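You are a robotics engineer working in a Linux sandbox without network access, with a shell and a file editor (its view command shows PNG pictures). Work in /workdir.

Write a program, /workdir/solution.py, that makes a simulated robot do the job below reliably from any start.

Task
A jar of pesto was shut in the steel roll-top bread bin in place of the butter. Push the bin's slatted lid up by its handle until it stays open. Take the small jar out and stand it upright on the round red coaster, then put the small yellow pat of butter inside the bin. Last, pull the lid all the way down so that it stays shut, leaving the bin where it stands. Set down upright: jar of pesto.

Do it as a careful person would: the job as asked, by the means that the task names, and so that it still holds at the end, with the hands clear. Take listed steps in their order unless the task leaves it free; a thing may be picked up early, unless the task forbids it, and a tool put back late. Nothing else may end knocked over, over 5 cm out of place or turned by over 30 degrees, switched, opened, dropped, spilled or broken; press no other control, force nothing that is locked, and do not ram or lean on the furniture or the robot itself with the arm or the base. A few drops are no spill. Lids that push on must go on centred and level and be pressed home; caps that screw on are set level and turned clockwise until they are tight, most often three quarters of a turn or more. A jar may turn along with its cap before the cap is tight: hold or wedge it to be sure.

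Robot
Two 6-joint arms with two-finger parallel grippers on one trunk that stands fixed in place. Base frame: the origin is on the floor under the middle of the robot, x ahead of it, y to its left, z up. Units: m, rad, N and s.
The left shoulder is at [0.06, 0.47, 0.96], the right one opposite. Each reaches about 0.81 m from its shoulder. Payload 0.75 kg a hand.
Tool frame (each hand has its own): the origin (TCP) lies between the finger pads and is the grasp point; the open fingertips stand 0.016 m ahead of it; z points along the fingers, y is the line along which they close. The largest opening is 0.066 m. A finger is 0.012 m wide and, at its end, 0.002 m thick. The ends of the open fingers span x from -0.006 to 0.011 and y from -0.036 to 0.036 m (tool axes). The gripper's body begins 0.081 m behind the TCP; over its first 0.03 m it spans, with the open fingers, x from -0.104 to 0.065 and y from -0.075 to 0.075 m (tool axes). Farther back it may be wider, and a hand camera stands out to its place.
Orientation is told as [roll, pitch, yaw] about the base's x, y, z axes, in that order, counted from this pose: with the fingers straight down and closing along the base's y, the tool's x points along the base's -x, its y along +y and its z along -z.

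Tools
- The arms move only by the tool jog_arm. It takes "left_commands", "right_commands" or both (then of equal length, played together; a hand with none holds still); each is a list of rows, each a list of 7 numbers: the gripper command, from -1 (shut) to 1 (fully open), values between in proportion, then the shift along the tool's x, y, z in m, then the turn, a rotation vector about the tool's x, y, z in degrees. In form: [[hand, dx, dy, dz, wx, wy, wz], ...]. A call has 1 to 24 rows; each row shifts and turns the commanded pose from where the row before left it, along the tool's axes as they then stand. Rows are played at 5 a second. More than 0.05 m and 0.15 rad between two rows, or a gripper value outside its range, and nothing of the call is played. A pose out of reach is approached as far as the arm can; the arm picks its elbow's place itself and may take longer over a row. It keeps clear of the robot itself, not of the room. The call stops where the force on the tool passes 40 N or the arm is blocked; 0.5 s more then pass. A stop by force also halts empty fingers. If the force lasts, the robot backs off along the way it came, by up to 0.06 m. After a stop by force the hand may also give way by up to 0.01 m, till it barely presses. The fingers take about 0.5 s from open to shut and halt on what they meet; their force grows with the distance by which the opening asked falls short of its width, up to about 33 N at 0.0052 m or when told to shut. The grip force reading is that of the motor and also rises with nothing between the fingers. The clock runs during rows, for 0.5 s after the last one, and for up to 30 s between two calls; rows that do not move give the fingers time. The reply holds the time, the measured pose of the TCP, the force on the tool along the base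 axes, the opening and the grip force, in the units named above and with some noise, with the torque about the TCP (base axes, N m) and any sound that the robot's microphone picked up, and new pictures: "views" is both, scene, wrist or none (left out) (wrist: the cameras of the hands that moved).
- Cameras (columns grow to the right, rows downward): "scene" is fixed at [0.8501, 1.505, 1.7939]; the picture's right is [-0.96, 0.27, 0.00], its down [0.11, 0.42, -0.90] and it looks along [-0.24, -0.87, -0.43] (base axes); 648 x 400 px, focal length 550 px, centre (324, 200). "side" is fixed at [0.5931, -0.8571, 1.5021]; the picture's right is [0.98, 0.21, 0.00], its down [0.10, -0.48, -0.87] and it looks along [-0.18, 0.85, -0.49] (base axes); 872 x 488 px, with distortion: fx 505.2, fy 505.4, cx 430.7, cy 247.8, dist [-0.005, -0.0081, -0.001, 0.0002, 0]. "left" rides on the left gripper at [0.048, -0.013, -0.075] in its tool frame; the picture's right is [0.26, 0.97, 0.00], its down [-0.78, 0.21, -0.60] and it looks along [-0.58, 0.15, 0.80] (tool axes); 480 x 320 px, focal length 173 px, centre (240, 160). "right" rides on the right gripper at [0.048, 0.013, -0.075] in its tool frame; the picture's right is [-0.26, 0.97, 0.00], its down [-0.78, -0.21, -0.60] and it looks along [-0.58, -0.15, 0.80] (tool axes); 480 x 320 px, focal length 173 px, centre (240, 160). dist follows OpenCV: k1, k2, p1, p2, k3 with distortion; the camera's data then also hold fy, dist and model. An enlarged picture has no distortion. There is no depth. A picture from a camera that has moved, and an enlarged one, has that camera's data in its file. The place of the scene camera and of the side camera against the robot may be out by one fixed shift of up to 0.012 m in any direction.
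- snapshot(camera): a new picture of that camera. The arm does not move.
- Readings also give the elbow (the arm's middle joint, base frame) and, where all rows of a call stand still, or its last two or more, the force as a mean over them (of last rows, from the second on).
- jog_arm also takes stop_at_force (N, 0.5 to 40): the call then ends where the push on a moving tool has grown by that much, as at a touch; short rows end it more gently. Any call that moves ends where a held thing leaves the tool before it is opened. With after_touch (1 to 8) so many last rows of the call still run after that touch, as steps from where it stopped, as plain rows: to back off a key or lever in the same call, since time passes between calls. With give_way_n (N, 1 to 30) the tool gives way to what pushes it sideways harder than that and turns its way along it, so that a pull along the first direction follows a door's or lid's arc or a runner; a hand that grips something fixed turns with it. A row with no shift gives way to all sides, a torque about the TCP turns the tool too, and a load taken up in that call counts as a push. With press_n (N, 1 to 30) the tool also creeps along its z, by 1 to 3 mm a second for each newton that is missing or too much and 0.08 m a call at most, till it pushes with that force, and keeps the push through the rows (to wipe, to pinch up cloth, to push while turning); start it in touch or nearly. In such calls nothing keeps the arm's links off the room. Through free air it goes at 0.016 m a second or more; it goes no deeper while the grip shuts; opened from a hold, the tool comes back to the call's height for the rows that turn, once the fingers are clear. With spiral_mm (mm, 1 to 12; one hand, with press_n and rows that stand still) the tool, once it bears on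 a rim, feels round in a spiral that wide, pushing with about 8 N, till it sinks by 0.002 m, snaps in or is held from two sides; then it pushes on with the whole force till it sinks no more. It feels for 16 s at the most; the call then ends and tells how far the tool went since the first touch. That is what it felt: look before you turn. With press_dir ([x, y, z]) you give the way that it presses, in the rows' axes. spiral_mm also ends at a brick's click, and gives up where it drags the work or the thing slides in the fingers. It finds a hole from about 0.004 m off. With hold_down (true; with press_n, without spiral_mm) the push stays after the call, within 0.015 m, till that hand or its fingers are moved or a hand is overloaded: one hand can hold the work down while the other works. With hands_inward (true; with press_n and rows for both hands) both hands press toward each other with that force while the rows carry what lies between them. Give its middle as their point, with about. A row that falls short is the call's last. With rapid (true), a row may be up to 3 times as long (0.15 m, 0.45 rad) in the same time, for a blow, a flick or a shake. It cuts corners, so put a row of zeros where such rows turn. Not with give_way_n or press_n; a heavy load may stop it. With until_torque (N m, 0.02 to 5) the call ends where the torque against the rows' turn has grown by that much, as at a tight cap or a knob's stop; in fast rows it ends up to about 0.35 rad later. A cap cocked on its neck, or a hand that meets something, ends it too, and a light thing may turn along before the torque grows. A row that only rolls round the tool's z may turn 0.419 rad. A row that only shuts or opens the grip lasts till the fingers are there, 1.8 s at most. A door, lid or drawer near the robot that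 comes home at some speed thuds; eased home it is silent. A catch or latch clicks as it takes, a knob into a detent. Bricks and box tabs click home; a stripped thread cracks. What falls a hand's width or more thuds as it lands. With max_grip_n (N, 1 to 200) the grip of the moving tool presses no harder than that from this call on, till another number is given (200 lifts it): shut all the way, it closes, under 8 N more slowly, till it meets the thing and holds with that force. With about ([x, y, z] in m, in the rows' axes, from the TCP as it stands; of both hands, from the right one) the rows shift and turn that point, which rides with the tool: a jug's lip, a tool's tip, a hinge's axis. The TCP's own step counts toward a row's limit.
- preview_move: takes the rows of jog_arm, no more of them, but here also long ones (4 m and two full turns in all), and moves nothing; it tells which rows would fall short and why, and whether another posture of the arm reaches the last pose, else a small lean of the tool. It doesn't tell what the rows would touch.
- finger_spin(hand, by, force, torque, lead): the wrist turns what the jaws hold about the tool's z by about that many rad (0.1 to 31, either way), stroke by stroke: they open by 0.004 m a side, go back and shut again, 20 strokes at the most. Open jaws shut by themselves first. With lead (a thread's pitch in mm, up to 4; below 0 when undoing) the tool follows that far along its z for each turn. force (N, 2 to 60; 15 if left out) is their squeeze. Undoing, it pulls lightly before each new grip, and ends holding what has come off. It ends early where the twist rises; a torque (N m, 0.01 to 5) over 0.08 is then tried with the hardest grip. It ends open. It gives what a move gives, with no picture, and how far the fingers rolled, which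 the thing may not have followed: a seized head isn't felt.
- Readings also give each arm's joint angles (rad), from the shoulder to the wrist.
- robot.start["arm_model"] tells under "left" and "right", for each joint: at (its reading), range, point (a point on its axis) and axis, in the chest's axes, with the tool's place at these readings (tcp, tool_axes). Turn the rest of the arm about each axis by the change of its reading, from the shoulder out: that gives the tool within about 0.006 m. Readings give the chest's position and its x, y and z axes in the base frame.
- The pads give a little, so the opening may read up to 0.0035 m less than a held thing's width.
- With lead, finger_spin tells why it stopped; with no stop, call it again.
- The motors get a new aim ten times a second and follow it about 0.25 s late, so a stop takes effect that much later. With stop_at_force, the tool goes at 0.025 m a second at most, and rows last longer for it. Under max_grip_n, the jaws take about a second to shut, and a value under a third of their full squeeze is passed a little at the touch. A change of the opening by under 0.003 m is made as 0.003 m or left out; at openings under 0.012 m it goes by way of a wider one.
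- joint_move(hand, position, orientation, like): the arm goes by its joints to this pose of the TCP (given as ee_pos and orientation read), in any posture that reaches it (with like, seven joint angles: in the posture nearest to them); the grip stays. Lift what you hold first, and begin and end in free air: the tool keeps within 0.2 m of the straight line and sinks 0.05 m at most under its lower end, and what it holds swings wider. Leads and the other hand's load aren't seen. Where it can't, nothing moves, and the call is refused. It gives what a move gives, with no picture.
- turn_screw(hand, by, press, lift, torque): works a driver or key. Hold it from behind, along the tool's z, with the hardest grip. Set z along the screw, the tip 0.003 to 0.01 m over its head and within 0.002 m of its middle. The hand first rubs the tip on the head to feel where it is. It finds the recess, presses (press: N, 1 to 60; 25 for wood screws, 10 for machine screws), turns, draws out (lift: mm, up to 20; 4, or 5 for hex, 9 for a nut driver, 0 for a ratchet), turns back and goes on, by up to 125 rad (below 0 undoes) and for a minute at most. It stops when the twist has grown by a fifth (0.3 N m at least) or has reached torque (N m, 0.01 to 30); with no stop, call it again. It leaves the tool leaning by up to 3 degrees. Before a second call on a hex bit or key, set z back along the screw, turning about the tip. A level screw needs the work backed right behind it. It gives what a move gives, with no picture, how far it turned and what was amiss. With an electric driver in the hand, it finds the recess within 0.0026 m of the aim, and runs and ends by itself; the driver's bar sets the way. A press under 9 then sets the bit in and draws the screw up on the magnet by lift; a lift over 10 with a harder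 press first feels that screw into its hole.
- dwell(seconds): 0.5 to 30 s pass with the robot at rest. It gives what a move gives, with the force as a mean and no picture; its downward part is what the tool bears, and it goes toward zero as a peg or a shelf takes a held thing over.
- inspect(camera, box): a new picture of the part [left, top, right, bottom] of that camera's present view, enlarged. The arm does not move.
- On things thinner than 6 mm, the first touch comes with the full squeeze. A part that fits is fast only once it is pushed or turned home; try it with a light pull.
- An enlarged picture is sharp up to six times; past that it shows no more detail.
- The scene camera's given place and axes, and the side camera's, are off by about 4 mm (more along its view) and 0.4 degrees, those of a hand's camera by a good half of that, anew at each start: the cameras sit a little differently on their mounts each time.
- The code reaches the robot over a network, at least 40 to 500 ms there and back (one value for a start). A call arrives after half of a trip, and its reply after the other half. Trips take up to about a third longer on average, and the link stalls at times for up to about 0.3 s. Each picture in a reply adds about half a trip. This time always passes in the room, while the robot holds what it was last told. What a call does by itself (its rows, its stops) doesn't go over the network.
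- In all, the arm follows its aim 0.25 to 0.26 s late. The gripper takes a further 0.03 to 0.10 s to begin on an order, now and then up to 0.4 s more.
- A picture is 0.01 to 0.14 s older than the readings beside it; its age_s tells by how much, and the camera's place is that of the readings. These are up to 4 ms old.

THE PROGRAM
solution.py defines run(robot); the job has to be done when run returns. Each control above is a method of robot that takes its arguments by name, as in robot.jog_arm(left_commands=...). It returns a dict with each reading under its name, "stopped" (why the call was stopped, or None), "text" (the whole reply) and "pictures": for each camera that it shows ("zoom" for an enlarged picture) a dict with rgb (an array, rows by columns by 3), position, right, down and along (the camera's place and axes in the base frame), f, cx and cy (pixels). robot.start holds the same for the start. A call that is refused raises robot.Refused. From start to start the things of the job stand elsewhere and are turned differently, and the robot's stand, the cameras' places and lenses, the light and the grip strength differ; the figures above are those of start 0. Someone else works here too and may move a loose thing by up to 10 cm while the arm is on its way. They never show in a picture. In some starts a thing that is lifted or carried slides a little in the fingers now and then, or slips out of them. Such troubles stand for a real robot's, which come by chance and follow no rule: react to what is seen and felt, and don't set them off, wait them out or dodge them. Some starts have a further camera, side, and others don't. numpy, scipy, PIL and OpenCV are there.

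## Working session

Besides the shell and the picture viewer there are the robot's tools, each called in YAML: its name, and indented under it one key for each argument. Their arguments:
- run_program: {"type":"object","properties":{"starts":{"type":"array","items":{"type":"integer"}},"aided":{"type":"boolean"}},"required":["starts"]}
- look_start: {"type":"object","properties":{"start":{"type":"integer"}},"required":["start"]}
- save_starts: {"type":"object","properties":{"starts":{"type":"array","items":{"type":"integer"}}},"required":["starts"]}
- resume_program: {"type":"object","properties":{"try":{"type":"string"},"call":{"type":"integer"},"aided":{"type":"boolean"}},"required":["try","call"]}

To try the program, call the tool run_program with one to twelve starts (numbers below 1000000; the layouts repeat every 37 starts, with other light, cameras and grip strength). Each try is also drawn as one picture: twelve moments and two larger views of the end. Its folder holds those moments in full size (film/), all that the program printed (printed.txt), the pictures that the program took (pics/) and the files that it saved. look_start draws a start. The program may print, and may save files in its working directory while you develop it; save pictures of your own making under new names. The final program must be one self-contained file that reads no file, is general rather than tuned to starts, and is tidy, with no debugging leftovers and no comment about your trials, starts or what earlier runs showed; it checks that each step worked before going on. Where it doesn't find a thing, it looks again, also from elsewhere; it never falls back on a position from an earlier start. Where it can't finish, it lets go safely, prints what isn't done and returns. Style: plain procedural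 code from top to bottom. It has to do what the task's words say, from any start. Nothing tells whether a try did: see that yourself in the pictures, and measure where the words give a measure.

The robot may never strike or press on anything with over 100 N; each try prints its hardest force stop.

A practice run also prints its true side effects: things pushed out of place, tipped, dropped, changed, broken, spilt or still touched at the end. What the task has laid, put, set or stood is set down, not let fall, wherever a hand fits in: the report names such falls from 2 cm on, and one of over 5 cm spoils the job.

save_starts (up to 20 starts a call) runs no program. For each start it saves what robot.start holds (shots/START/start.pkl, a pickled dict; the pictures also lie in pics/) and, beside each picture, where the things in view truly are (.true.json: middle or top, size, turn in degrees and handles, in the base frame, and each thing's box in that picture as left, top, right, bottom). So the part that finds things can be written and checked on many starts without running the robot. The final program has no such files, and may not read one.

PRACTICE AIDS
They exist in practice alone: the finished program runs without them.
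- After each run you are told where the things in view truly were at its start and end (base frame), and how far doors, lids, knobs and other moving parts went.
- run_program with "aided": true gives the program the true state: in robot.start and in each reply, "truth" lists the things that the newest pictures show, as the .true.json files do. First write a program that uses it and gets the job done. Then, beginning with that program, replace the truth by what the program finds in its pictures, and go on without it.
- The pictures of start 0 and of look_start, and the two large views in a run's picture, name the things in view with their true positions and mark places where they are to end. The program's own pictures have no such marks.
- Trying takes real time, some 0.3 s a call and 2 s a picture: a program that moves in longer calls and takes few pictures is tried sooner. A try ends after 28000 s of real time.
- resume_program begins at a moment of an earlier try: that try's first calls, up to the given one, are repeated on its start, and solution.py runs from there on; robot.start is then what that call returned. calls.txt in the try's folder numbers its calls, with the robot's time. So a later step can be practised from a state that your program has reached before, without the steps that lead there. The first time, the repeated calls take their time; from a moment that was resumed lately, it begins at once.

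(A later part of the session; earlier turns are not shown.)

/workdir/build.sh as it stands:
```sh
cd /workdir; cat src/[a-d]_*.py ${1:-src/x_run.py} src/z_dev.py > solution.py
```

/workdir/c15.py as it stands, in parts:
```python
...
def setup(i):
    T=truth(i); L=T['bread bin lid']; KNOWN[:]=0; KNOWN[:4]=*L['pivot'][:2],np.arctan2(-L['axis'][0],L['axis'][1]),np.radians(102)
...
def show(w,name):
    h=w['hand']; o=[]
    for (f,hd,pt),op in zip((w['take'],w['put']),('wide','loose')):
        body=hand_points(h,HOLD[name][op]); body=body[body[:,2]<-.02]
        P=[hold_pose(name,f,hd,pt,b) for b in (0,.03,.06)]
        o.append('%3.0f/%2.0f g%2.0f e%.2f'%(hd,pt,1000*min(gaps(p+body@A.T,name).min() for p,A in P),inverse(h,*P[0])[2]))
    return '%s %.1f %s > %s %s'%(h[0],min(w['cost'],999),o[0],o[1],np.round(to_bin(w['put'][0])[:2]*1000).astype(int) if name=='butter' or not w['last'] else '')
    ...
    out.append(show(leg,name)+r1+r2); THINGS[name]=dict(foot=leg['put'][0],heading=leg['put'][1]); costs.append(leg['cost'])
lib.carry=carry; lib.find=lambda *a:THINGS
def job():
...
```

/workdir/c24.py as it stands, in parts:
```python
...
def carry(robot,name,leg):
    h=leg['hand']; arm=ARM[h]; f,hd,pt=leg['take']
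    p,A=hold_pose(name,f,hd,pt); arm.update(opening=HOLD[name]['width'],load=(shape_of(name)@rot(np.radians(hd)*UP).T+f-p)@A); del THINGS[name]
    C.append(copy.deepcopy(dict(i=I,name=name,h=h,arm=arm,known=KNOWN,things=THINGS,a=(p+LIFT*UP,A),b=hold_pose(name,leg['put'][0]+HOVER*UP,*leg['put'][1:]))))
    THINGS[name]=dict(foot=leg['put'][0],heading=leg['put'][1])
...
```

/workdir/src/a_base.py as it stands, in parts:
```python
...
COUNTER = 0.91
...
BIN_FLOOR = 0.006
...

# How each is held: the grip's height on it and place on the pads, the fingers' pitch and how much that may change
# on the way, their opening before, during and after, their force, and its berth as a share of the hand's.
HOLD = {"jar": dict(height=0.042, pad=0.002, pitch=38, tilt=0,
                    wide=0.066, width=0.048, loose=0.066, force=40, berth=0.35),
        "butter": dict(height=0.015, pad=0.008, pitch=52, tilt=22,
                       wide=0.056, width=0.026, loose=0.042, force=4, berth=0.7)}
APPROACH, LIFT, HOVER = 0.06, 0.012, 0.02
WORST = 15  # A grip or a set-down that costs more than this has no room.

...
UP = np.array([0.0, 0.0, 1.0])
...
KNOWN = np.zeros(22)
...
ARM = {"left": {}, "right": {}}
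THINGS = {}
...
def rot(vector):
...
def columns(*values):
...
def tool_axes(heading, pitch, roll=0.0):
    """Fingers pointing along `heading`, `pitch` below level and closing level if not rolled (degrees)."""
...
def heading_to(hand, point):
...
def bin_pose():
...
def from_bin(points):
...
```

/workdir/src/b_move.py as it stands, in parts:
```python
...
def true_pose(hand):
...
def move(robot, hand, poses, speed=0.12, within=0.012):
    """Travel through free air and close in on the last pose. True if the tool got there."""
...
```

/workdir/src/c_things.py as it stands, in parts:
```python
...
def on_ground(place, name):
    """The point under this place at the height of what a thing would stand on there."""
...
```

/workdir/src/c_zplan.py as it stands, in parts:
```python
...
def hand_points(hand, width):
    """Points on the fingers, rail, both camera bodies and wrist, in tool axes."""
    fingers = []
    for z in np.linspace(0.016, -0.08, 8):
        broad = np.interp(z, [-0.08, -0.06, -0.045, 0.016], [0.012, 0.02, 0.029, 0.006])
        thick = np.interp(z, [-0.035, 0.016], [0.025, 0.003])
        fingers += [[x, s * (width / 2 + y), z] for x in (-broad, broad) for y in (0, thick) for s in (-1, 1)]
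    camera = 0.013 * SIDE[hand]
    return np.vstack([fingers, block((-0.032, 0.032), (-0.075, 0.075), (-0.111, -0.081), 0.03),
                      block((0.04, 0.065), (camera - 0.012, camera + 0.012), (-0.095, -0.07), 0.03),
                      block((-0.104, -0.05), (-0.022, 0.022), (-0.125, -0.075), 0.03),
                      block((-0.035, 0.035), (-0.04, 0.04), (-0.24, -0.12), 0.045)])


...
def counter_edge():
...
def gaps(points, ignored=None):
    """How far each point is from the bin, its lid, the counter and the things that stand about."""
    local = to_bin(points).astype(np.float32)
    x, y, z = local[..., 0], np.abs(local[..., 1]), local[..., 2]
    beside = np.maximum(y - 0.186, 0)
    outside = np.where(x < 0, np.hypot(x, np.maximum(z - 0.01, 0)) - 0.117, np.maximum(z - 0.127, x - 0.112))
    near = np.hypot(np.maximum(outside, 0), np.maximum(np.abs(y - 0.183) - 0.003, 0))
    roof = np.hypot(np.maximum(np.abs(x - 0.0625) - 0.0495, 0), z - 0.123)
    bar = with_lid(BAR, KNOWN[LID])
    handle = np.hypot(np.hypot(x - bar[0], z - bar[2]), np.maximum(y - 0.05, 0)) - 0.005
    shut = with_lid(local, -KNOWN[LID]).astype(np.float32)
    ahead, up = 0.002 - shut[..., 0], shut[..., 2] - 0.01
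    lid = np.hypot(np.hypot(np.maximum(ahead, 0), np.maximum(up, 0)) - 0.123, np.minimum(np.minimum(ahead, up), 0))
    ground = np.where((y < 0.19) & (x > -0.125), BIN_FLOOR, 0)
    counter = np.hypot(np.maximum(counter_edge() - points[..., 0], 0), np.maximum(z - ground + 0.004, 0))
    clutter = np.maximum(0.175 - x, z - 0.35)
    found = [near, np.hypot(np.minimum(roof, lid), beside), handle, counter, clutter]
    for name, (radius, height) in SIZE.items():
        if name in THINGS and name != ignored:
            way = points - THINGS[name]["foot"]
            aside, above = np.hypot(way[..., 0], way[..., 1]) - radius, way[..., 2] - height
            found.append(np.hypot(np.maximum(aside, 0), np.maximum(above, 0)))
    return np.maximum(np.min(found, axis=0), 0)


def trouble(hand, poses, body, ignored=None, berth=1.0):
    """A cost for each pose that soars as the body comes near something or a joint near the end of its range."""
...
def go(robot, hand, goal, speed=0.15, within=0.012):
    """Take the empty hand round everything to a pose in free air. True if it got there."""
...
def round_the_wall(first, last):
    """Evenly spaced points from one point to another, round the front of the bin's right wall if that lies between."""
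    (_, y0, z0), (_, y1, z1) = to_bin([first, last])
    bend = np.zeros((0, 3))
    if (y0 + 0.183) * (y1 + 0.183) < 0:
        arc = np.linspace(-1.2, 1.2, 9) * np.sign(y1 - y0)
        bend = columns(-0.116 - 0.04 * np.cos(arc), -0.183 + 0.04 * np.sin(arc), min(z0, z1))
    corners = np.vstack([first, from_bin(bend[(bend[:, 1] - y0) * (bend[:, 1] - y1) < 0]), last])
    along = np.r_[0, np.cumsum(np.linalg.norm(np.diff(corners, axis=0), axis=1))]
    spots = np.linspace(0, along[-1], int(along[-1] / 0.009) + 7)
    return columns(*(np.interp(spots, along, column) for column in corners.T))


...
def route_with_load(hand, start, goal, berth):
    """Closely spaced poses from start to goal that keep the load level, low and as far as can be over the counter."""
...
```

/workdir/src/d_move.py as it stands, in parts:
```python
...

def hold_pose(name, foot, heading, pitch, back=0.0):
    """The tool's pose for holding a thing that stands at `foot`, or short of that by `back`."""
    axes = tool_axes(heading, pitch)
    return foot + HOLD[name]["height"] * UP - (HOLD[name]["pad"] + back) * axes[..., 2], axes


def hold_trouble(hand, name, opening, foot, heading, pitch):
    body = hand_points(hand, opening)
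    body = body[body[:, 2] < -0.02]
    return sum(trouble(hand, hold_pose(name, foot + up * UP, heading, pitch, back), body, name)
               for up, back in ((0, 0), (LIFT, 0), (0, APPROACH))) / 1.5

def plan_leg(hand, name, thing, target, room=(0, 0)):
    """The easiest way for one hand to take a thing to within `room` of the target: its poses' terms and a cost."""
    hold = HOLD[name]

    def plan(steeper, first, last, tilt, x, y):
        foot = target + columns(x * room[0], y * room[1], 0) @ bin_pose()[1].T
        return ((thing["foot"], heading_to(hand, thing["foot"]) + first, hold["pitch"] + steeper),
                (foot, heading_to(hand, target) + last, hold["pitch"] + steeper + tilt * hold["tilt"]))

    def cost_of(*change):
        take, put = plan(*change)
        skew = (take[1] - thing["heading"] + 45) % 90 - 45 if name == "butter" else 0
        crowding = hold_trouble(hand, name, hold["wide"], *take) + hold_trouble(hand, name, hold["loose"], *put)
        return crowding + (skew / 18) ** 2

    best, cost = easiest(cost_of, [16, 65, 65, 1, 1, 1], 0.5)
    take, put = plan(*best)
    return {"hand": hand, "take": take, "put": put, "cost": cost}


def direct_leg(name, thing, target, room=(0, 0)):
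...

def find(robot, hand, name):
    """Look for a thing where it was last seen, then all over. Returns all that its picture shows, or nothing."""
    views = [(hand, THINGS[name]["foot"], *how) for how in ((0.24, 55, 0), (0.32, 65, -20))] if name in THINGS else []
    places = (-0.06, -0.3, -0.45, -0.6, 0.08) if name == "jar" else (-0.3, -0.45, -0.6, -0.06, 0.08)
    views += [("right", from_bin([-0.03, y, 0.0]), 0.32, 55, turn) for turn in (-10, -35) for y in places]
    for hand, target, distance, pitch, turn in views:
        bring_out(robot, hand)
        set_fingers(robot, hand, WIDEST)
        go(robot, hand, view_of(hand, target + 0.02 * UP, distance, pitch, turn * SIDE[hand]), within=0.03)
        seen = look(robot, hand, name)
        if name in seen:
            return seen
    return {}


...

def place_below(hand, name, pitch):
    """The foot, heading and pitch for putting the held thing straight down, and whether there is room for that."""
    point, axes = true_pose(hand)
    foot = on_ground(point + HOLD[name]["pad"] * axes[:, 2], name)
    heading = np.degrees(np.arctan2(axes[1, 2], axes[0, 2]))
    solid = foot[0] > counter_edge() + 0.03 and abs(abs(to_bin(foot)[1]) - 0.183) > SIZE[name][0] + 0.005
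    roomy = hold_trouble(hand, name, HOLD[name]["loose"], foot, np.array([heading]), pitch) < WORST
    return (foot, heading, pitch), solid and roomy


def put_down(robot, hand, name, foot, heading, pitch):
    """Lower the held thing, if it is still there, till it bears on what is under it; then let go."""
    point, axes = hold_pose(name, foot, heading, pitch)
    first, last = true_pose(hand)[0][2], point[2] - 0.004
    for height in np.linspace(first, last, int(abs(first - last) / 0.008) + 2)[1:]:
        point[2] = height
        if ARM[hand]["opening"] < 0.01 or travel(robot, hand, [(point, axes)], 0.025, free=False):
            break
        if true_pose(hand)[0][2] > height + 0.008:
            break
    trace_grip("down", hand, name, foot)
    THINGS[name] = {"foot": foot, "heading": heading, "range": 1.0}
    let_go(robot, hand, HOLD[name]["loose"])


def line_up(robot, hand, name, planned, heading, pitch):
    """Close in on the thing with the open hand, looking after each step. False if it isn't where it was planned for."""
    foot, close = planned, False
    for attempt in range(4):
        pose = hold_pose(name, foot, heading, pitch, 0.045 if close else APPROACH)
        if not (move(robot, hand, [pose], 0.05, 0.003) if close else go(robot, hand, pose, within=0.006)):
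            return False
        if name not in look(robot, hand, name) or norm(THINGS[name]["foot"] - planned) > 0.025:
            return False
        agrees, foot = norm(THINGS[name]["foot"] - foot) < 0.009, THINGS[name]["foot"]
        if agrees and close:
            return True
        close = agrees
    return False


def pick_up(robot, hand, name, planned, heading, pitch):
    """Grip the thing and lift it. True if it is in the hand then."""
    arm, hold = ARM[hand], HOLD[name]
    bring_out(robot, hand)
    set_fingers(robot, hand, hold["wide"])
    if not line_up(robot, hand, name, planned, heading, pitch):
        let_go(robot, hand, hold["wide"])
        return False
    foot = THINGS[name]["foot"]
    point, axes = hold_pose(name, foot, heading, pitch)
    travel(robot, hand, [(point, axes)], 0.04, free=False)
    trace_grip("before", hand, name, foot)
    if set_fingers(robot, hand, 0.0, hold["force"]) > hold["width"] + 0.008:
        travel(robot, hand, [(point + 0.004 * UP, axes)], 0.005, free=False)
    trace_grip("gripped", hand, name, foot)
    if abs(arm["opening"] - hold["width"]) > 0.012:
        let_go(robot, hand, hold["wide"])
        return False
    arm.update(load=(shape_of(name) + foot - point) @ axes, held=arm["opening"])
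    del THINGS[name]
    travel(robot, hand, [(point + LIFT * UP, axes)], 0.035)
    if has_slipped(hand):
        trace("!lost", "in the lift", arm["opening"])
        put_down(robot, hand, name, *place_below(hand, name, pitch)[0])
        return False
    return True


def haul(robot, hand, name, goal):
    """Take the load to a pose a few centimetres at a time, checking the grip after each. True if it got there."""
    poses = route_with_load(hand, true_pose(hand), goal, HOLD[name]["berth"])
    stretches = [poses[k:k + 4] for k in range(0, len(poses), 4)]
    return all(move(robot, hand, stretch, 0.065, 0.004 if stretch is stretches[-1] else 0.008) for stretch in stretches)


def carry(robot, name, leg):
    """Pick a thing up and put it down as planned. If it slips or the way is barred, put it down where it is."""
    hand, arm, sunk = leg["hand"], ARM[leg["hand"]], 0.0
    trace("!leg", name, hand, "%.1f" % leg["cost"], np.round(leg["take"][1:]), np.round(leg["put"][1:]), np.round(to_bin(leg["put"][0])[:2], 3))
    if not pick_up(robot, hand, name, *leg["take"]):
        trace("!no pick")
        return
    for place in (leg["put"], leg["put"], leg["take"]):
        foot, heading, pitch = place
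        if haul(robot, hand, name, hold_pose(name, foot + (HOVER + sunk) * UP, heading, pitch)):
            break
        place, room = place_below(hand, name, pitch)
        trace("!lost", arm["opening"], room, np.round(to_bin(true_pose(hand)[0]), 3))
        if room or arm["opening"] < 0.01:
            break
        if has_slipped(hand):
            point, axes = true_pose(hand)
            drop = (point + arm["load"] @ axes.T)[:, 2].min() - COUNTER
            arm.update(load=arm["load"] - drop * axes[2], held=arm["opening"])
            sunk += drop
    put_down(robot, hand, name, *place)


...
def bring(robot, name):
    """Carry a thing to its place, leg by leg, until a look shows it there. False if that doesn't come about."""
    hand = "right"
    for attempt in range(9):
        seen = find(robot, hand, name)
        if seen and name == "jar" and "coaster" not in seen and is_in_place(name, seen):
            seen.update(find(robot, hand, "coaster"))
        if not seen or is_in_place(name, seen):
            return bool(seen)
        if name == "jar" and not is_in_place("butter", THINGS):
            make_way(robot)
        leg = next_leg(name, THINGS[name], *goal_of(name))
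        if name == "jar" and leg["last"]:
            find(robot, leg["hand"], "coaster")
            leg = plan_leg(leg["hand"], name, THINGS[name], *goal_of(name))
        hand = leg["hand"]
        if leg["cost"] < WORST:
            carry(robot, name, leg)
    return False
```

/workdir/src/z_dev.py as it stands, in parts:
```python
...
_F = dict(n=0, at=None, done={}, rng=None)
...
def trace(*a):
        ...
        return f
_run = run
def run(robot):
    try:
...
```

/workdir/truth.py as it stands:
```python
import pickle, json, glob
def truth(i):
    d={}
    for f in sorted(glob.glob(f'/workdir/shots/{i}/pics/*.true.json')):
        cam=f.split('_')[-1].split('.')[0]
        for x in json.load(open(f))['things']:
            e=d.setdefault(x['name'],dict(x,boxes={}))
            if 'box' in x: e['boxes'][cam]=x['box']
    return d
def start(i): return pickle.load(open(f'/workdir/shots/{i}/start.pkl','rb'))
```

View /workdir/v/a.png

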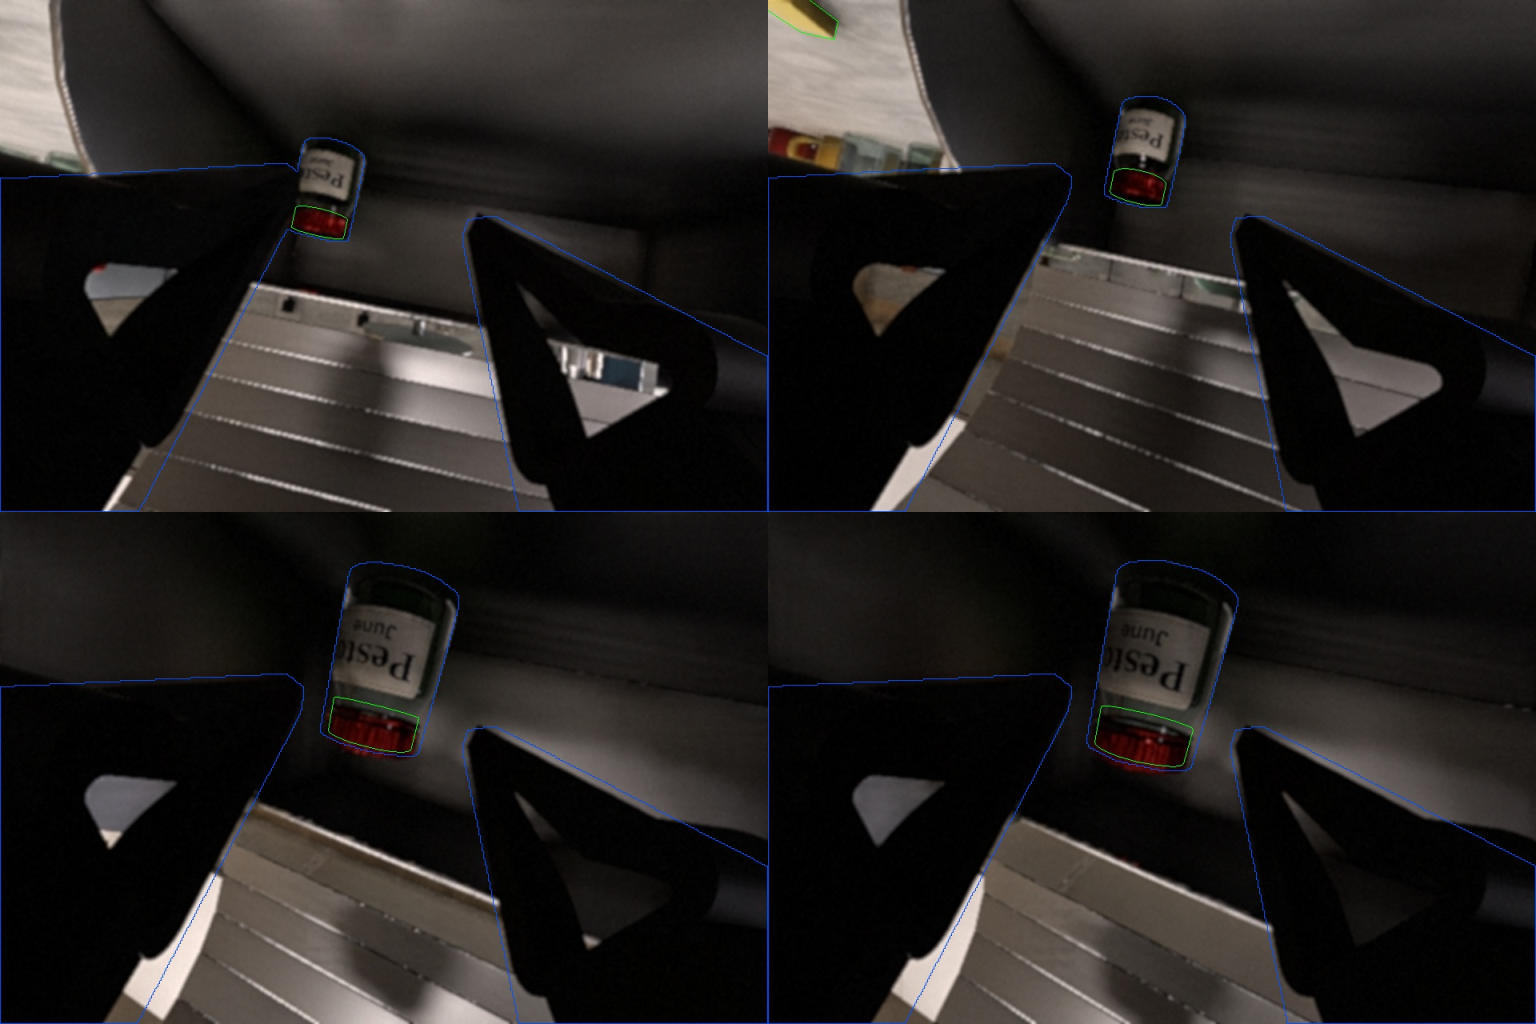

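```bash
cd /workdir && cat > c32.py <<'E'
from lib import *
from c15 import setup
import lib
B={}
for i in range(37):
    setup(i); B.setdefault((round(KNOWN[0],2),round(KNOWN[1],2),round(np.degrees(KNOWN[2])/3)*3),[]).append(i)
if len(sys.argv)<2: print(B)
else:
  exec(sys.argv[1])
  for i in map(int,sys.argv[2:]):
    setup(i); o=[]
    for x,y in((.052,-.07),(.045,-.035),(.03,-.01),(.045,-.105),(.03,-.13),(.01,-.148),(-.01,-.15),(-.04,-.152)):
        THINGS['jar']['foot']=from_bin([x,y,.006]); best=[]
        leg=direct_leg('jar',THINGS['jar'],from_bin([-.087,-.08,.006])); h=leg['hand']
        body=hand_points(h,.066); p,A=hold_pose('jar',*leg['take']); g=gaps(p+body@A.T,'jar'); k=np.argmin(np.where(body[:,2]<-.02,g,9))
        o.append('%s%4.1f %3.0f/%2.0f g%2.0f %s'%(h[0],min(leg['cost'],99),*leg['take'][1:],g[k]*1000,'fin' if body[k,2]>-.069 else 'cam' if body[k,0]>.035 else 'top' if body[k,0]<-.04 else 'rai' if body[k,2]>-.115 else 'wri'))
    print('%2d'%i,' | '.join(o),flush=True)
E
export OMP_NUM_THREADS=1; python3 c32.py;  python3 c32.py pass 0 1 2 4 7 17 12 3
```

```text
{(np.float64(0.61), np.float64(0.1), 0): [0, 36], (np.float64(0.61), np.float64(0.2), 0): [1, 3], (np.float64(0.61), np.float64(0.15), 0): [2, 5], (np.float64(0.56), np.float64(0.05), 0): [4, 7, 10, 20, 21, 28, 31, 33], (np.float64(0.54), np.float64(0.03), -3): [6], (np.float64(0.59), np.float64(0.14), -9): [8], (np.float64(0.54), np.float64(0.17), 3): [9], (np.float64(0.56), np.float64(0.2), 0): [11, 17, 19, 23], (np.float64(0.54), np.float64(0.16), 6): [12], (np.float64(0.55), np.float64(0.02), 6): [13], (np.float64(0.56), np.float64(0.15), 0): [14, 18, 24, 26, 34, 35], (np.float64(0.54), np.float64(0.05), 3): [15], (np.float64(0.55), np.float64(0.06), 3): [16], (np.float64(0.55), np.float64(0.05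), -6): [22], (np.float64(0.53), np.float64(0.13), -3): [25], (np.float64(0.56), np.float64(0.16), 3): [27], (np.float64(0.56), np.float64(0.25), 0): [29, 32], (np.float64(0.53), np.float64(0.15), 9): [30]}
 0 l15.3 -14/22 g 1 top | l12.5  -1/19 g 3 top | l 5.6   0/26 g 6 top | l15.1 -24/21 g 3 top | l11.2 -26/19 g 4 top | l11.2 -50/20 g 3 top | l 4.5 -58/21 g10 top | l 1.0 -62/25 g16 fin
 1 l 9.0  -0/26 g 7 top | l13.5  10/20 g 1 top | l 5.6   1/26 g 6 top | l13.7 -11/20 g 1 top | l10.5 -24/19 g 4 top | l 8.9 -49/21 g 3 top | l 2.9 -51/21 g10 fin | l 0.7 -60/24 g15 fin
 2 l 9.4  -2/26 g 6 top | l12.2   0/19 g 3 top | l 5.6  -0/26 g 6 top | l13.9 -12/20 g 1 top | l10.0 -25/19 g 4 top | l10.1 -50/20 g 3 top | l 3.9 -52/21 g11 fin | l 0.9 -61/24 g16 fin
 4 r10.1   3/25 g 5 top | l13.5 -11/20 g 1 top | l 5.7  -1/26 g 6 top | r14.6 -10/20 g 1 top | l12.1 -28/19 g 3 top | l11.0 -40/20 g 3 fin | l 5.5 -48/26 g 5 fin | l 1.4 -64/25 g12 rai
 7 r10.1   3/25 g 5 top | l13.5 -11/20 g 1 top | l 5.7  -1/26 g 6 top | r14.6 -10/20 g 1 top | l12.1 -28/19 g 3 top | l11.0 -40/20 g 3 fin | l 5.5 -48/26 g 5 fin | l 1.4 -64/25 g12 rai
17 l 9.1   0/26 g 7 top | l12.2   0/19 g 3 top | l 5.6   0/26 g 6 top | l13.9 -11/20 g 1 top | l 9.8 -25/19 g 4 top | l 9.3 -49/20 g 3 top | l 3.1 -51/21 g10 fin | l 0.8 -61/24 g16 fin
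12 l 9.0   5/26 g 7 top | l12.2   6/19 g 3 top | l 5.6   5/26 g 6 top | l13.8 -18/21 g 2 top | l 9.2 -20/19 g 4 top | l10.9 -34/20 g 2 fin | l 4.9 -54/21 g 9 rai | l 1.4 -60/24 g13 rai
 3 l 9.0  -0/26 g 7 top | l13.5  10/20 g 1 top | l 5.6   1/26 g 6 top | l13.7 -11/20 g 1 top | l10.5 -24/19 g 4 top | l 8.9 -49/21 g 3 top | l 2.9 -51/21 g10 fin | l 0.7 -60/24 g15 fin
```

```bash
cd /workdir && cat > c33.py <<'E'
# true heights and overhang of the load along each haul
from lib import *
for run in sorted(sum((glob.glob('runs/'+a+'*') for a in sys.argv[1:]),[])):
    L=pickle.load(open(run+'/log.pkl','rb')); T={}; cur=[]; name=None
    for i,(m,k,r,st) in enumerate(L):
        for t in r.get('truth') or []: T[t['name']]=t
        ld=st and [h for h in ARM if len(st[0][h]['load'])]
        if ld and m=='jog_arm':
            h=ld[0]; name='jar of pesto' if st[0][h]['held']>.036 else 'butter pat'
            t=[t for t in r.get('truth') or [] if t['name']==name]
            if not t: continue
            Lid=T['bread bin lid']; ax=rot(UP*np.arctan2(-Lid['axis'][0],Lid['axis'][1])); o=np.r_[Lid['pivot'][:2],COUNTER]
            edge=min((np.array([[-.135,-.186,0],[-.135,.186,0]])@ax.T+o)[:,0]); c=np.array(t[0]['centre']); b=(c-o)@ax
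            R,H=(.025,.035) if name[0]=='j' else (.015,.007)
            wall=np.hypot(max(-.116-b[0],0),max(abs(b[1]+.183)-.003,0))-R
            cur.append((1000*(c[2]-H-COUNTER),1000*(edge-c[0]),1000*wall,t[0].get('tilt') or 0,r['time_s']))
        elif cur and not ld:
            X=np.array(cur); print(run[5:],name[:3],h[0],'%.0fs'%np.ptp(X[:,4]),'out %.0f wall %.0f tilt %.0f'%(X[:,1].max(),X[:,2].min(),X[:,3].max()),'h',' '.join('%.0f%s'%(a,'*' if o>0 else '') for a,o in X[:,:2])); cur=[]
E
python3 c33.py 025
```

```text
025_start0 jar r 32s out 16 wall 12 tilt 12 h 8 11 11 13 10* 8* 7* 14 25 33 34 32 26 22 24 19 15 9 5
025_start0 but r 34s out 14 wall 21 tilt 8 h 10 22 21 19 20 19 17 17 19 15 11* 13* 19 24 25 24 17 11 7
025_start1 jar l 25s out 14 wall 8 tilt 3 h 11 14 14 16 12* 12* 12* 19 25 25 25 19 11 5
025_start1 but r 38s out 13 wall 17 tilt 15 h 10 18 17 17 16 13 13 17 18 15 17 7* 5* 11 16 19 14 9 9 8
025_start1 but l 10s out -47 wall 64 tilt 1 h 15 23 22 24 17 10 6
025_start17 but r 18s out -105 wall 172 tilt 5 h 10 20 17 16 18 19 18 20 14 8 2 0
025_start17 jar l 10s out -48 wall 74 tilt 1 h 11 17 18 29 27 21 13 7
025_start17 jar r 26s out 14 wall 8 tilt 3 h 10 13 11 11* 8* 8* 8 6 11 20 21 24 19 12 6 5
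025_start17 but r 37s out 11 wall 18 tilt 16 h 13 20 25 24 28 29 26 24 22 23 20 15* 18* 22 28 29 26 22 14 10
025_start2 jar l 14s out -47 wall 27 tilt 1 h 10 17 18 15 15 26 22 14 6
025_start2 jar r 26s out 10 wall 9 tilt 3 h 9 14 12 12* 10* 9* 10 9 9 20 21 25 21 14 8 5
025_start36 but r 20s out -103 wall 122 tilt 6 h 10 19 18 19 19 19 20 19 20 15 10 3 1
025_start36 jar r 28s out 7 wall 5 tilt 11 h 11 16 23 27 25 19* 18* 12 13 20 24 28 23 15 7
025_start36 but r 35s out 11 wall 16 tilt 12 h 9 19 18 15 18 21 23 21 14 14 9* 7* 12 19 22 21 15 9 8
025_start7 jar r 34s out 16 wall 8 tilt 6 h 10 12 12 12 10* 11* 9* 15 27 27 25 23 21 22 25 23 16 10 6
025_start7 but r 38s out 17 wall 21 tilt 6 h 10 17 15 15 15 15 15 15 14 7* 6* 14 18 20 20 21 16 10 7 6
```

```bash
cd /workdir && cp -r src old/src7 && python3 - <<'E'
def sub(p,*pairs):
    s=open(p).read()
    for a,b in pairs:
        assert s.count(a)==1,(p,a,s.count(a))
        s=s.replace(a,b)
    open(p,'w').write(s)
sub('src/a_base.py',
('''# How each is held: the grip's height on it and place on the pads, the fingers' pitch and how much that may change
# on the way, their opening before, during and after, their force, and its berth as a share of the hand's.
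HOLD = {"jar": dict(height=0.042, pad=0.002, pitch=38, tilt=0,''',
'''# How each is held: the grip's height on it, its place on the pads and how much nearer their tips that may be in a
# tight spot, the fingers' pitch and how much that may change on the way, their opening before, during and after,
# their force, and the thing's berth as a share of the hand's.
HOLD = {"jar": dict(height=0.042, pad=0.002, tips=0.008, pitch=38, tilt=0,'''),
('pad=0.008, pitch=52','pad=0.008, tips=0, pitch=52'),('berth=0.7','berth=0.8'))
sub('src/c_zplan.py',('int(along[-1] / 0.009) + 7','int(along[-1] / 0.012) + 6'))
sub('src/d_move.py',
('''def hold_pose(name, foot, heading, pitch, back=0.0):
    """The tool's pose for holding a thing that stands at `foot`, or short of that by `back`."""
    axes = tool_axes(heading, pitch)
    return foot + HOLD[name]["height"] * UP - (HOLD[name]["pad"] + back) * axes[..., 2], axes


def hold_trouble(hand, name, opening, foot, heading, pitch):
    body = hand_points(hand, opening)
    body = body[body[:, 2] < -0.02]
    return sum(trouble(hand, hold_pose(name, foot + up * UP, heading, pitch, back), body, name)
''','''def hold_pose(name, foot, heading, pitch, pad):
    """The tool's pose for holding a thing that stands at `foot`, with the TCP short of its middle by `pad`."""
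    axes = tool_axes(heading, pitch)
    return foot + HOLD[name]["height"] * UP - columns(pad) * axes[..., 2], axes


def hold_trouble(hand, name, opening, foot, heading, pitch, pad):
    body = hand_points(hand, opening)
    body = body[body[:, 2] < -0.02]
    return sum(trouble(hand, hold_pose(name, foot + up * UP, heading, pitch, pad + back), body, name)
'''),
('''    def plan(steeper, first, last, tilt, x, y):
        foot = target + columns(x * room[0], y * room[1], 0) @ bin_pose()[1].T
        return ((thing["foot"], heading_to(hand, thing["foot"]) + first, hold["pitch"] + steeper),
                (foot, heading_to(hand, target) + last, hold["pitch"] + steeper + tilt * hold["tilt"]))
''','''    def plan(steeper, first, last, tilt, tips, x, y):
        foot = target + columns(x * room[0], y * room[1], 0) @ bin_pose()[1].T
        pitch, pad = hold["pitch"] + steeper, hold["pad"] + np.maximum(tips, 0) * hold["tips"]
        return ((thing["foot"], heading_to(hand, thing["foot"]) + first, pitch, pad),
                (foot, heading_to(hand, target) + last, pitch + tilt * hold["tilt"], pad))
'''),
('return crowding + (skew / 18) ** 2','return crowding + (skew / 18) ** 2 + 300 * (take[3] - hold["pad"])'),
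('[16, 65, 65, 1, 1, 1]','[16, 65, 65, 1, 1, 1, 1]'),
('''def find(robot, hand, name):
    """Look for a thing where it was last seen, then all over. Returns all that its picture shows, or nothing."""
    views = [(hand, THINGS[name]["foot"], *how) for how in ((0.24, 55, 0), (0.32, 65, -20))] if name in THINGS else []
''','''def find(robot, hand, name, near=False):
    """Look for a thing where it was last seen, then all over. Returns all that its picture shows, or nothing."""
    angles = ((0.13, 40, 0),) * near + ((0.24, 55, 0), (0.32, 65, -20))
    views = [(hand, THINGS[name]["foot"], *how) for how in angles] if name in THINGS else []
'''),
('''def place_below(hand, name, pitch):
    """The foot, heading and pitch for putting the held thing straight down, and whether there is room for that."""
    point, axes = true_pose(hand)
    foot = on_ground(point + HOLD[name]["pad"] * axes[:, 2], name)''','''def place_below(hand, name, pitch, pad):
    """The terms of the pose for putting the held thing straight down, and whether there is room for that."""
    point, axes = true_pose(hand)
    foot = on_ground(point + pad * axes[:, 2], name)'''),
('''np.array([heading]), pitch) < WORST
    return (foot, heading, pitch), solid and roomy''','''np.array([heading]), pitch, pad) < WORST
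    return (foot, heading, pitch, pad), solid and roomy'''),
('def put_down(robot, hand, name, foot, heading, pitch):','def put_down(robot, hand, name, foot, heading, pitch, pad):'),
('''let go."""
    point, axes = hold_pose(name, foot, heading, pitch)''','''let go."""
    point, axes = hold_pose(name, foot, heading, pitch, pad)'''),
('def line_up(robot, hand, name, planned, heading, pitch):','def line_up(robot, hand, name, planned, heading, pitch, pad):'),
('pitch, 0.045 if close else APPROACH)','pitch, pad + (0.045 if close else APPROACH))'),
('def pick_up(robot, hand, name, planned, heading, pitch):','def pick_up(robot, hand, name, planned, heading, pitch, pad):'),
('if not line_up(robot, hand, name, planned, heading, pitch):','if not line_up(robot, hand, name, planned, heading, pitch, pad):'),
('''    point, axes = hold_pose(name, foot, heading, pitch)
    travel''','''    point, axes = hold_pose(name, foot, heading, pitch, pad)
    travel'''),
('*place_below(hand, name, pitch)[0]','*place_below(hand, name, pitch, pad)[0]'),
('''    """Take the load to a pose a few centimetres at a time, checking the grip after each. True if it got there."""
    poses = route_with_load(hand, true_pose(hand), goal, HOLD[name]["berth"])
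    stretches = [poses[k:k + 4] for k in range(0, len(poses), 4)]
    return all(move(robot, hand, stretch, 0.065, 0.004 if stretch is stretches[-1] else 0.008) for stretch in stretches)
''','''    """Take the load to a pose, checking the grip every few centimetres over the counter. True if it got there."""
    stretch = []
    for pose in route_with_load(hand, true_pose(hand), goal, HOLD[name]["berth"])[:-1]:
        stretch.append(pose)
        if len(stretch) >= 4 and pose[0][0] > counter_edge() + 0.008:
            if not move(robot, hand, stretch, 0.08, 0.008):
                return False
            stretch = []
    return move(robot, hand, stretch + [goal], 0.08, 0.004)
'''),
('''        foot, heading, pitch = place
        if haul(robot, hand, name, hold_pose(name, foot + (HOVER + sunk) * UP, heading, pitch)):
            break
        place, room = place_below(hand, name, pitch)''','''        foot, heading, pitch, pad = place
        if haul(robot, hand, name, hold_pose(name, foot + (HOVER + sunk) * UP, heading, pitch, pad)):
            break
        place, room = place_below(hand, name, pitch, pad)'''),
('np.round(leg["take"][1:]), np.round(leg["put"][1:])','np.round(leg["take"][1:3]), np.round(leg["put"][1:3]), round(leg["put"][3], 4)'),
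('''    hand = "right"
    for attempt in range(9):
        seen = find(robot, hand, name)
''','''    hand, cramped = "right", False
    for attempt in range(12):
        seen = find(robot, hand, name, near=cramped)
'''),
('''        hand = leg["hand"]
        if leg["cost"] < WORST:
            carry(robot, name, leg)
    return False''','''        hand, cramped = leg["hand"], leg["cost"] > WORST
        if not cramped and attempt < 11:
            carry(robot, name, leg)
    return False'''))
sub('c15.py',("for (f,hd,pt),op in","for (f,hd,pt,pd),op in"),("hold_pose(name,f,hd,pt,b)","hold_pose(name,f,hd,pt,pd+b)"),("'%3.0f/%2.0f g%2.0f e%.2f'%(hd,pt,","'%3.0f/%2.0f/%2.0f g%2.0f e%.2f'%(hd,pt,pd*1000,"),("lib.find=lambda *a:THINGS","lib.find=lambda *a,**k:THINGS"))
sub('c24.py',("f,hd,pt=leg","f,hd,pt,pd=leg"),("hold_pose(name,f,hd,pt)","hold_pose(name,f,hd,pt,pd)"))
sub('c32.py',("%3.0f/%2.0f g","%3.0f/%2.0f/%2.0f g"),("*leg['take'][1:],g","*leg['take'][1:3],leg['take'][3]*1000,g"))
E
export OMP_NUM_THREADS=1; (python3 c32.py pass 0 2 7 17 12 > p1.txt & python3 c24.py; wait); cat p1.txt; (python3 c25.py 0 0 0 v jar > p1.txt &  python3 c25.py 0 0 0 v butter > p2.txt; wait); grep -v "len  \|len 1" p1.txt p2.txt | cut -c8-135
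```

```text
48
 0 l15.3 -15/22/ 2 g 1 top | l10.1  -1/21/ 8 g 5 top | l 4.6   1/21/ 8 g11 top | l15.2 -24/21/ 2 g 3 top | l 9.6 -28/20/ 7 g 4 top | l10.5 -37/22/ 9 g 3 fin | l 4.7 -50/25/ 3 g 9 fin | l 1.0 -62/25/ 2 g16 rai
 2 l 9.5  -1/26/ 2 g 6 top | l 9.8   0/21/ 6 g 5 top | l 5.1   1/19/ 2 g 8 cam | l13.6 -12/20/ 3 g 1 top | l 8.7 -25/21/ 8 g 3 top | l 9.9 -50/20/ 2 g 3 top | l 4.0 -52/22/ 2 g10 fin | l 0.9 -62/24/ 2 g16 cam
 7 r10.4   3/25/ 2 g 5 top | l10.1  -2/22/ 9 g 4 top | l 4.8  -1/21/ 9 g11 top | r14.8 -10/20/ 2 g 1 top | l12.1 -28/19/ 2 g 3 top | l 8.5 -38/21/ 7 g 4 fin | l 5.4 -48/27/ 5 g 7 fin | l 1.4 -64/25/ 2 g12 rai
17 l 9.2  -0/26/ 2 g 7 top | l 9.8  -0/21/ 7 g 5 top | l 4.8  -0/19/ 2 g 8 cam | l14.1 -20/22/ 2 g 2 top | l 8.8 -25/21/ 8 g 3 top | l 9.5 -49/21/ 3 g 3 top | l 3.3 -51/21/ 3 g10 fin | l 0.8 -61/24/ 2 g16 fin
12 l 9.2   5/26/ 2 g 6 top | l 9.9   4/22/ 9 g 5 top | l 4.7   5/21/ 8 g11 top | l13.5  -6/20/ 3 g 1 top | l 8.1 -22/21/ 7 g 4 top | l 8.2 -33/21/ 8 g 5 fin | l 4.9 -54/20/ 2 g 9 rai | l 1.4 -60/23/ 2 g14 rai
 0 jar r len 458 out  64 near 102 max  11 h  8-25 hnear 13 gap load  6 fin  6 body 19 tilt  4 wrist 0.61 roll 1.4 elbow 0.90 4.8
 1 jar l len 276 out  61 near 102 max  12 h  8-25 hnear 18 gap load  6 fin  6 body 20 tilt  3 wrist 0.58 roll 1.6 elbow 0.82 3.7
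 2 jar r len 344 out  62 near  99 max  12 h  8-25 hnear 13 gap load  5 fin  5 body 25 tilt  3 wrist 0.59 roll 1.3 elbow 0.96 3.7
 3 jar l len 319 out  63 near 104 max  11 h  8-25 hnear 15 gap load  5 fin  6 body 17 tilt  3 wrist 0.40 roll 1.5 elbow 0.72 2.0
 4 jar r len 416 out  62 near 103 max  11 h  8-25 hnear 14 gap load  5 fin  5 body 19 tilt  5 wrist 0.44 roll 0.9 elbow 1.17 4.1
 5 jar r len 264 out  63 near 109 max  12 h  9-25 hnear 16 gap load  6 fin  5 body 23 tilt 11 wrist 0.38 roll 1.3 elbow 0.95 2.7
 7 jar r len 441 out  64 near 102 max  11 h  8-25 hnear 13 gap load  6 fin  5 body 23 tilt  3 wrist 0.61 roll 1.1 elbow 1.23 3.9
 8 jar r len 365 out  50 near  91 max   9 h  9-25 hnear 18 gap load  5 fin  5 body 22 tilt 15 wrist 0.37 roll 1.3 elbow 0.94 4.2
11 jar l len 249 out  63 near  99 max  11 h 10-25 hnear 20 gap load  5 fin  6 body 40 tilt  4 wrist 0.86 roll 1.3 elbow 0.84 3.2
12 jar r len 363 out   0 near   0 max -19 h  8-25 hnear  0 gap load  6 fin 10 body 18 tilt  1 wrist 0.59 roll 1.5 elbow 0.87 3.3
13 jar r len 267 out   0 near   0 max -16 h 10-25 hnear  0 gap load  7 fin 10 body 32 tilt  1 wrist 0.56 roll 1.1 elbow 1.38 2.9
14 jar r len 432 out  42 near  86 max   6 h  9-25 hnear 25 gap load  5 fin  5 body 13 tilt 17 wrist 0.36 roll 1.4 elbow 0.84 5.5
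17 jar r len 339 out  63 near 106 max  12 h  7-25 hnear 13 gap load  5 fin  6 body 22 tilt  2 wrist 0.61 roll 1.5 elbow 0.89 2.6
19 jar l len 295 out  64 near 103 max  12 h  7-20 hnear 13 gap load  5 fin  5 body 24 tilt  3 wrist 0.67 roll 1.4 elbow 0.87 3.8
23 jar l len 295 out  64 near 103 max  12 h  7-20 hnear 13 gap load  5 fin  5 body 24 tilt  3 wrist 0.67 roll 1.4 elbow 0.87 3.1
29 jar l len 299 out  61 near 100 max  12 h  8-25 hnear 13 gap load  5 fin  5 body 32 tilt  3 wrist 0.60 roll 1.1 elbow 1.03 3.8
32 jar l len 287 out  63 near 100 max  12 h  8-25 hnear 18 gap load  5 fin  6 body 33 tilt  3 wrist 0.58 roll 1.5 elbow 0.85 2.8
36 jar r len 340 out  65 near 107 max  12 h  9-25 hnear 21 gap load  6 fin  5 body 19 tilt 13 wrist 0.36 roll 1.5 elbow 0.90 4.4
['0', '0', '0'] jar mean [267.8, 40.6, 67.2, -7.7, 9.5, 24.8, 10.7, 7.0, 14.4, 28.1, 4.2, 0.6, 1.2, 1.1, 2.9]
 0 but r len 518 out  75 near 112 max  16 h 12-25 hnear 20 gap load 14 fin 17 body 18 tilt 12 wrist 0.54 roll 1.0 elbow 0.87 6.0
 1 but r len 540 out  77 near 199 max  16 h 10-26 hnear 25 gap load 14 fin 18 body 25 tilt 15 wrist 0.45 roll 1.2 elbow 0.86 5.9
 2 but r len 328 out  78 near 113 max  16 h 11-24 hnear 19 gap load 14 fin 18 body 28 tilt 17 wrist 0.45 roll 1.1 elbow 0.90 2.7
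 3 but r len 555 out  73 near 114 max  16 h 10-51 hnear 19 gap load 14 fin 15 body 10 tilt 17 wrist 0.50 roll 1.2 elbow 0.82 5.6
 4 but r len 387 out  77 near 116 max  16 h 12-27 hnear 23 gap load 15 fin 15 body 21 tilt  2 wrist 0.55 roll 0.4 elbow 1.06 4.1
 5 but r len 522 out 130 near 232 max  16 h 11-27 hnear 26 gap load 14 fin 18 body 28 tilt 13 wrist 0.45 roll 1.0 elbow 0.86 4.4
 7 but r len 497 out  77 near 115 max  16 h 12-25 hnear 20 gap load 14 fin 17 body 28 tilt 12 wrist 0.61 roll 0.7 elbow 1.12 4.7
 8 but r len 548 out  77 near 109 max  16 h 10-24 hnear 17 gap load 14 fin 18 body 24 tilt 16 wrist 0.42 roll 1.2 elbow 0.88 5.7
11 but r len 415 out 145 near 188 max  16 h 11-27 hnear 26 gap load 14 fin 18 body 24 tilt 17 wrist 0.42 roll 1.2 elbow 0.85 5.8
12 but r len 411 out   0 near   0 max -15 h 12-25 hnear  0 gap load 16 fin 21 body 25 tilt 11 wrist 0.63 roll 0.9 elbow 0.90 4.2
13 but r len 545 out   0 near  34 max -12 h 12-29 hnear 21 gap load 16 fin 21 body 17 tilt  7 wrist 0.61 roll 0.9 elbow 1.26 5.6
14 but r len 585 out  73 near 111 max  16 h 12-29 hnear 20 gap load 14 fin 18 body 19 tilt 12 wrist 0.43 roll 1.2 elbow 0.94 7.1
17 but r len 505 out  77 near 111 max  16 h 10-29 hnear 18 gap load 14 fin 18 body 25 tilt 19 wrist 0.41 roll 1.2 elbow 0.86 4.8
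19 but r len 494 out  76 near 113 max  16 h 11-24 hnear 20 gap load 14 fin 18 body 22 tilt 11 wrist 0.49 roll 1.1 elbow 0.82 5.6
23 but r len 442 out  75 near 113 max  16 h 11-29 hnear 19 gap load 14 fin 18 body 23 tilt 13 wrist 0.40 roll 1.2 elbow 0.83 4.3
29 but r len 352 out  76 near 210 max  16 h 10-30 hnear 29 gap load 14 fin 16 body 22 tilt 17 wrist 0.38 roll 1.3 elbow 0.79 3.8
32 but r len 597 out  73 near 150 max  16 h 10-25 hnear 23 gap load 14 fin 17 body 21 tilt 17 wrist 0.42 roll 1.3 elbow 0.80 6.1
36 but r len 210 out   0 near   0 max -104 h 12-21 hnear  0 gap load 16 fin 21 body 42 tilt  6 wrist 0.66 roll 0.2 elbow 1.02 2.
36 but r len 498 out  77 near 114 max  16 h 12-28 hnear 20 gap load 14 fin 17 body 29 tilt 10 wrist 0.45 roll 0.9 elbow 0.91 5.9
['0', '0', '0'] butter mean [390.0, 55.7, 93.9, -6.3, 12.2, 27.2, 15.2, 14.5, 18.5, 24.2, 10.6, 0.5, 0.9, 1.0, 4.1]
```

```bash
cd /workdir && python3 - <<'E'
def sub(p,*pairs):
    s=open(p).read()
    for a,b in pairs:
        assert s.count(a)==1,(p,a,s.count(a))
        s=s.replace(a,b)
    open(p,'w').write(s)
sub('src/c_zplan.py',
('(-0.125, -0.075), 0.03)','(-0.125, -0.081), 0.03)'),
('''    roof = np.hypot(np.maximum(np.abs(x - 0.0625) - 0.0495, 0), z - 0.123)
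''','''    roof = np.max([0.004 - x, 0.123 - z, y - 0.186], axis=0)
'''),
('np.hypot(np.minimum(roof, lid), beside), handle','roof, np.hypot(lid, beside), handle'),
('return np.maximum(np.min(found, axis=0), 0)','return np.maximum(np.min(found, axis=0), -0.006)'))
E
export OMP_NUM_THREADS=1; (python3 c32.py pass 0 2 7 > p1.txt & python3 c32.py pass 17 12 29 > p2.txt; wait); cat p1.txt p2.txt
```

```text
 0 l21.5  -5/19/ 8 g 1 top | l10.1  -1/19/ 9 g 6 top | l 2.5  -0/20/ 2 g10 cam | l14.0 -16/19/10 g 1 top | l10.4 -28/19/ 2 g 2 top | l10.6 -37/22/ 8 g 3 fin | l 5.2 -53/21/ 2 g10 rai | l 1.3 -61/25/ 2 g11 rai
 2 l15.9  -0/20/10 g 2 top | l10.4   1/19/ 8 g 6 top | l 2.5  -1/21/ 2 g11 cam | l12.4 -10/19/ 9 g 1 top | l 8.2 -23/20/ 7 g 5 top | l11.3 -48/19/ 4 g 5 top | l 4.7 -53/21/ 2 g11 cam | l 1.1 -60/25/ 2 g11 rai
 7 r20.1   2/20/ 8 g 0 top | l10.2  -2/18/ 9 g 7 top | l 2.5  -1/21/ 2 g11 cam | r17.3  -8/18/ 2 g 1 top | l 9.2 -26/19/ 9 g 6 top | l 8.9 -40/20/ 6 g 5 fin | l 6.2 -43/26/ 8 g 5 fin | l 1.7 -56/31/ 2 g 8 fin
17 l16.3   1/20/10 g 2 top | l12.4  13/19/ 8 g 1 top | l 2.5  -0/20/ 2 g10 cam | l11.9  -8/19/11 g 4 top | l 9.3 -26/20/ 2 g 1 top | l10.8 -48/19/ 4 g 5 top | l 3.8 -52/21/ 2 g11 fin | l 1.0 -60/24/ 2 g12 rai
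12 l16.3   5/20/10 g 2 top | l 9.9   4/19/ 9 g 6 top | l 2.6   4/21/ 2 g11 cam | l11.5  -3/18/10 g 5 top | l 8.7 -20/22/ 7 g 1 top | l 8.9 -32/22/ 8 g 3 fin | l 7.8 -35/21/ 7 g 3 fin | l 2.0 -57/23/ 2 g14 rai
29 l17.1   0/20/10 g 2 top | l12.9   0/22/ 7 g 2 top | l 2.5   1/21/ 2 g11 cam | l14.6  -9/21/10 g 1 top | l 7.9 -22/20/ 9 g 7 top | l 9.1 -46/19/ 5 g 6 top | l 3.6 -51/21/ 2 g10 fin | l 0.8 -58/25/ 2 g12 fin
```

```bash
cd /workdir && python3 - <<'E'
def sub(p,*pairs):
    s=open(p).read()
    for a,b in pairs:
        assert s.count(a)==1,(p,a,s.count(a))
        s=s.replace(a,b)
    open(p,'w').write(s)
sub('src/a_base.py',('WORST = 15  # A grip or a set-down that costs more than this has no room.','TIGHT, WORST = 8, 22  # The costs from which a grip or a set-down has little room, and none.'))
sub('src/d_move.py',
('pitch, pad) < WORST','pitch, pad) < 2 * TIGHT'),
('hand, cramped = "right", False','hand, near = "right", False'),
('near=cramped','near'),
('''        hand, cramped = leg["hand"], leg["cost"] > WORST
        if not cramped and attempt < 11:''','''        hand, near = leg["hand"], leg["cost"] > (WORST if near else TIGHT)
        trace("plan", name, hand, "%.1f" % leg["cost"])
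        if not near and attempt < 11:'''))
sub('src/z_dev.py',('''_run = run
''','''DEEP = {0: (.043, -.07), 1: (.028, -.128), 2: (.008, -.146), 3: (.038, -.035)}
_bring = bring
def bring(robot, name):
    if DEEP and not _F.get("deep"):
        _F["deep"] = 1
        spot = DEEP[int(robot.start["pictures"]["scene"]["rgb"].sum()) % 4]
        find(robot, "right", "jar")
        leg = direct_leg("jar", THINGS["jar"], from_bin([*spot, BIN_FLOOR]))
        carry(robot, "jar", leg)
        go(robot, leg["hand"], ARM[leg["hand"]]["home"], within=0.03)
        THINGS["jar"] = {"foot": from_bin([-0.048, -0.07, BIN_FLOOR]), "heading": 0, "range": 1.0}
        trace("!deep", spot)
    return _bring(robot, name)
_run = run
'''))
E
sh build.sh
```

```text
(no output)
```

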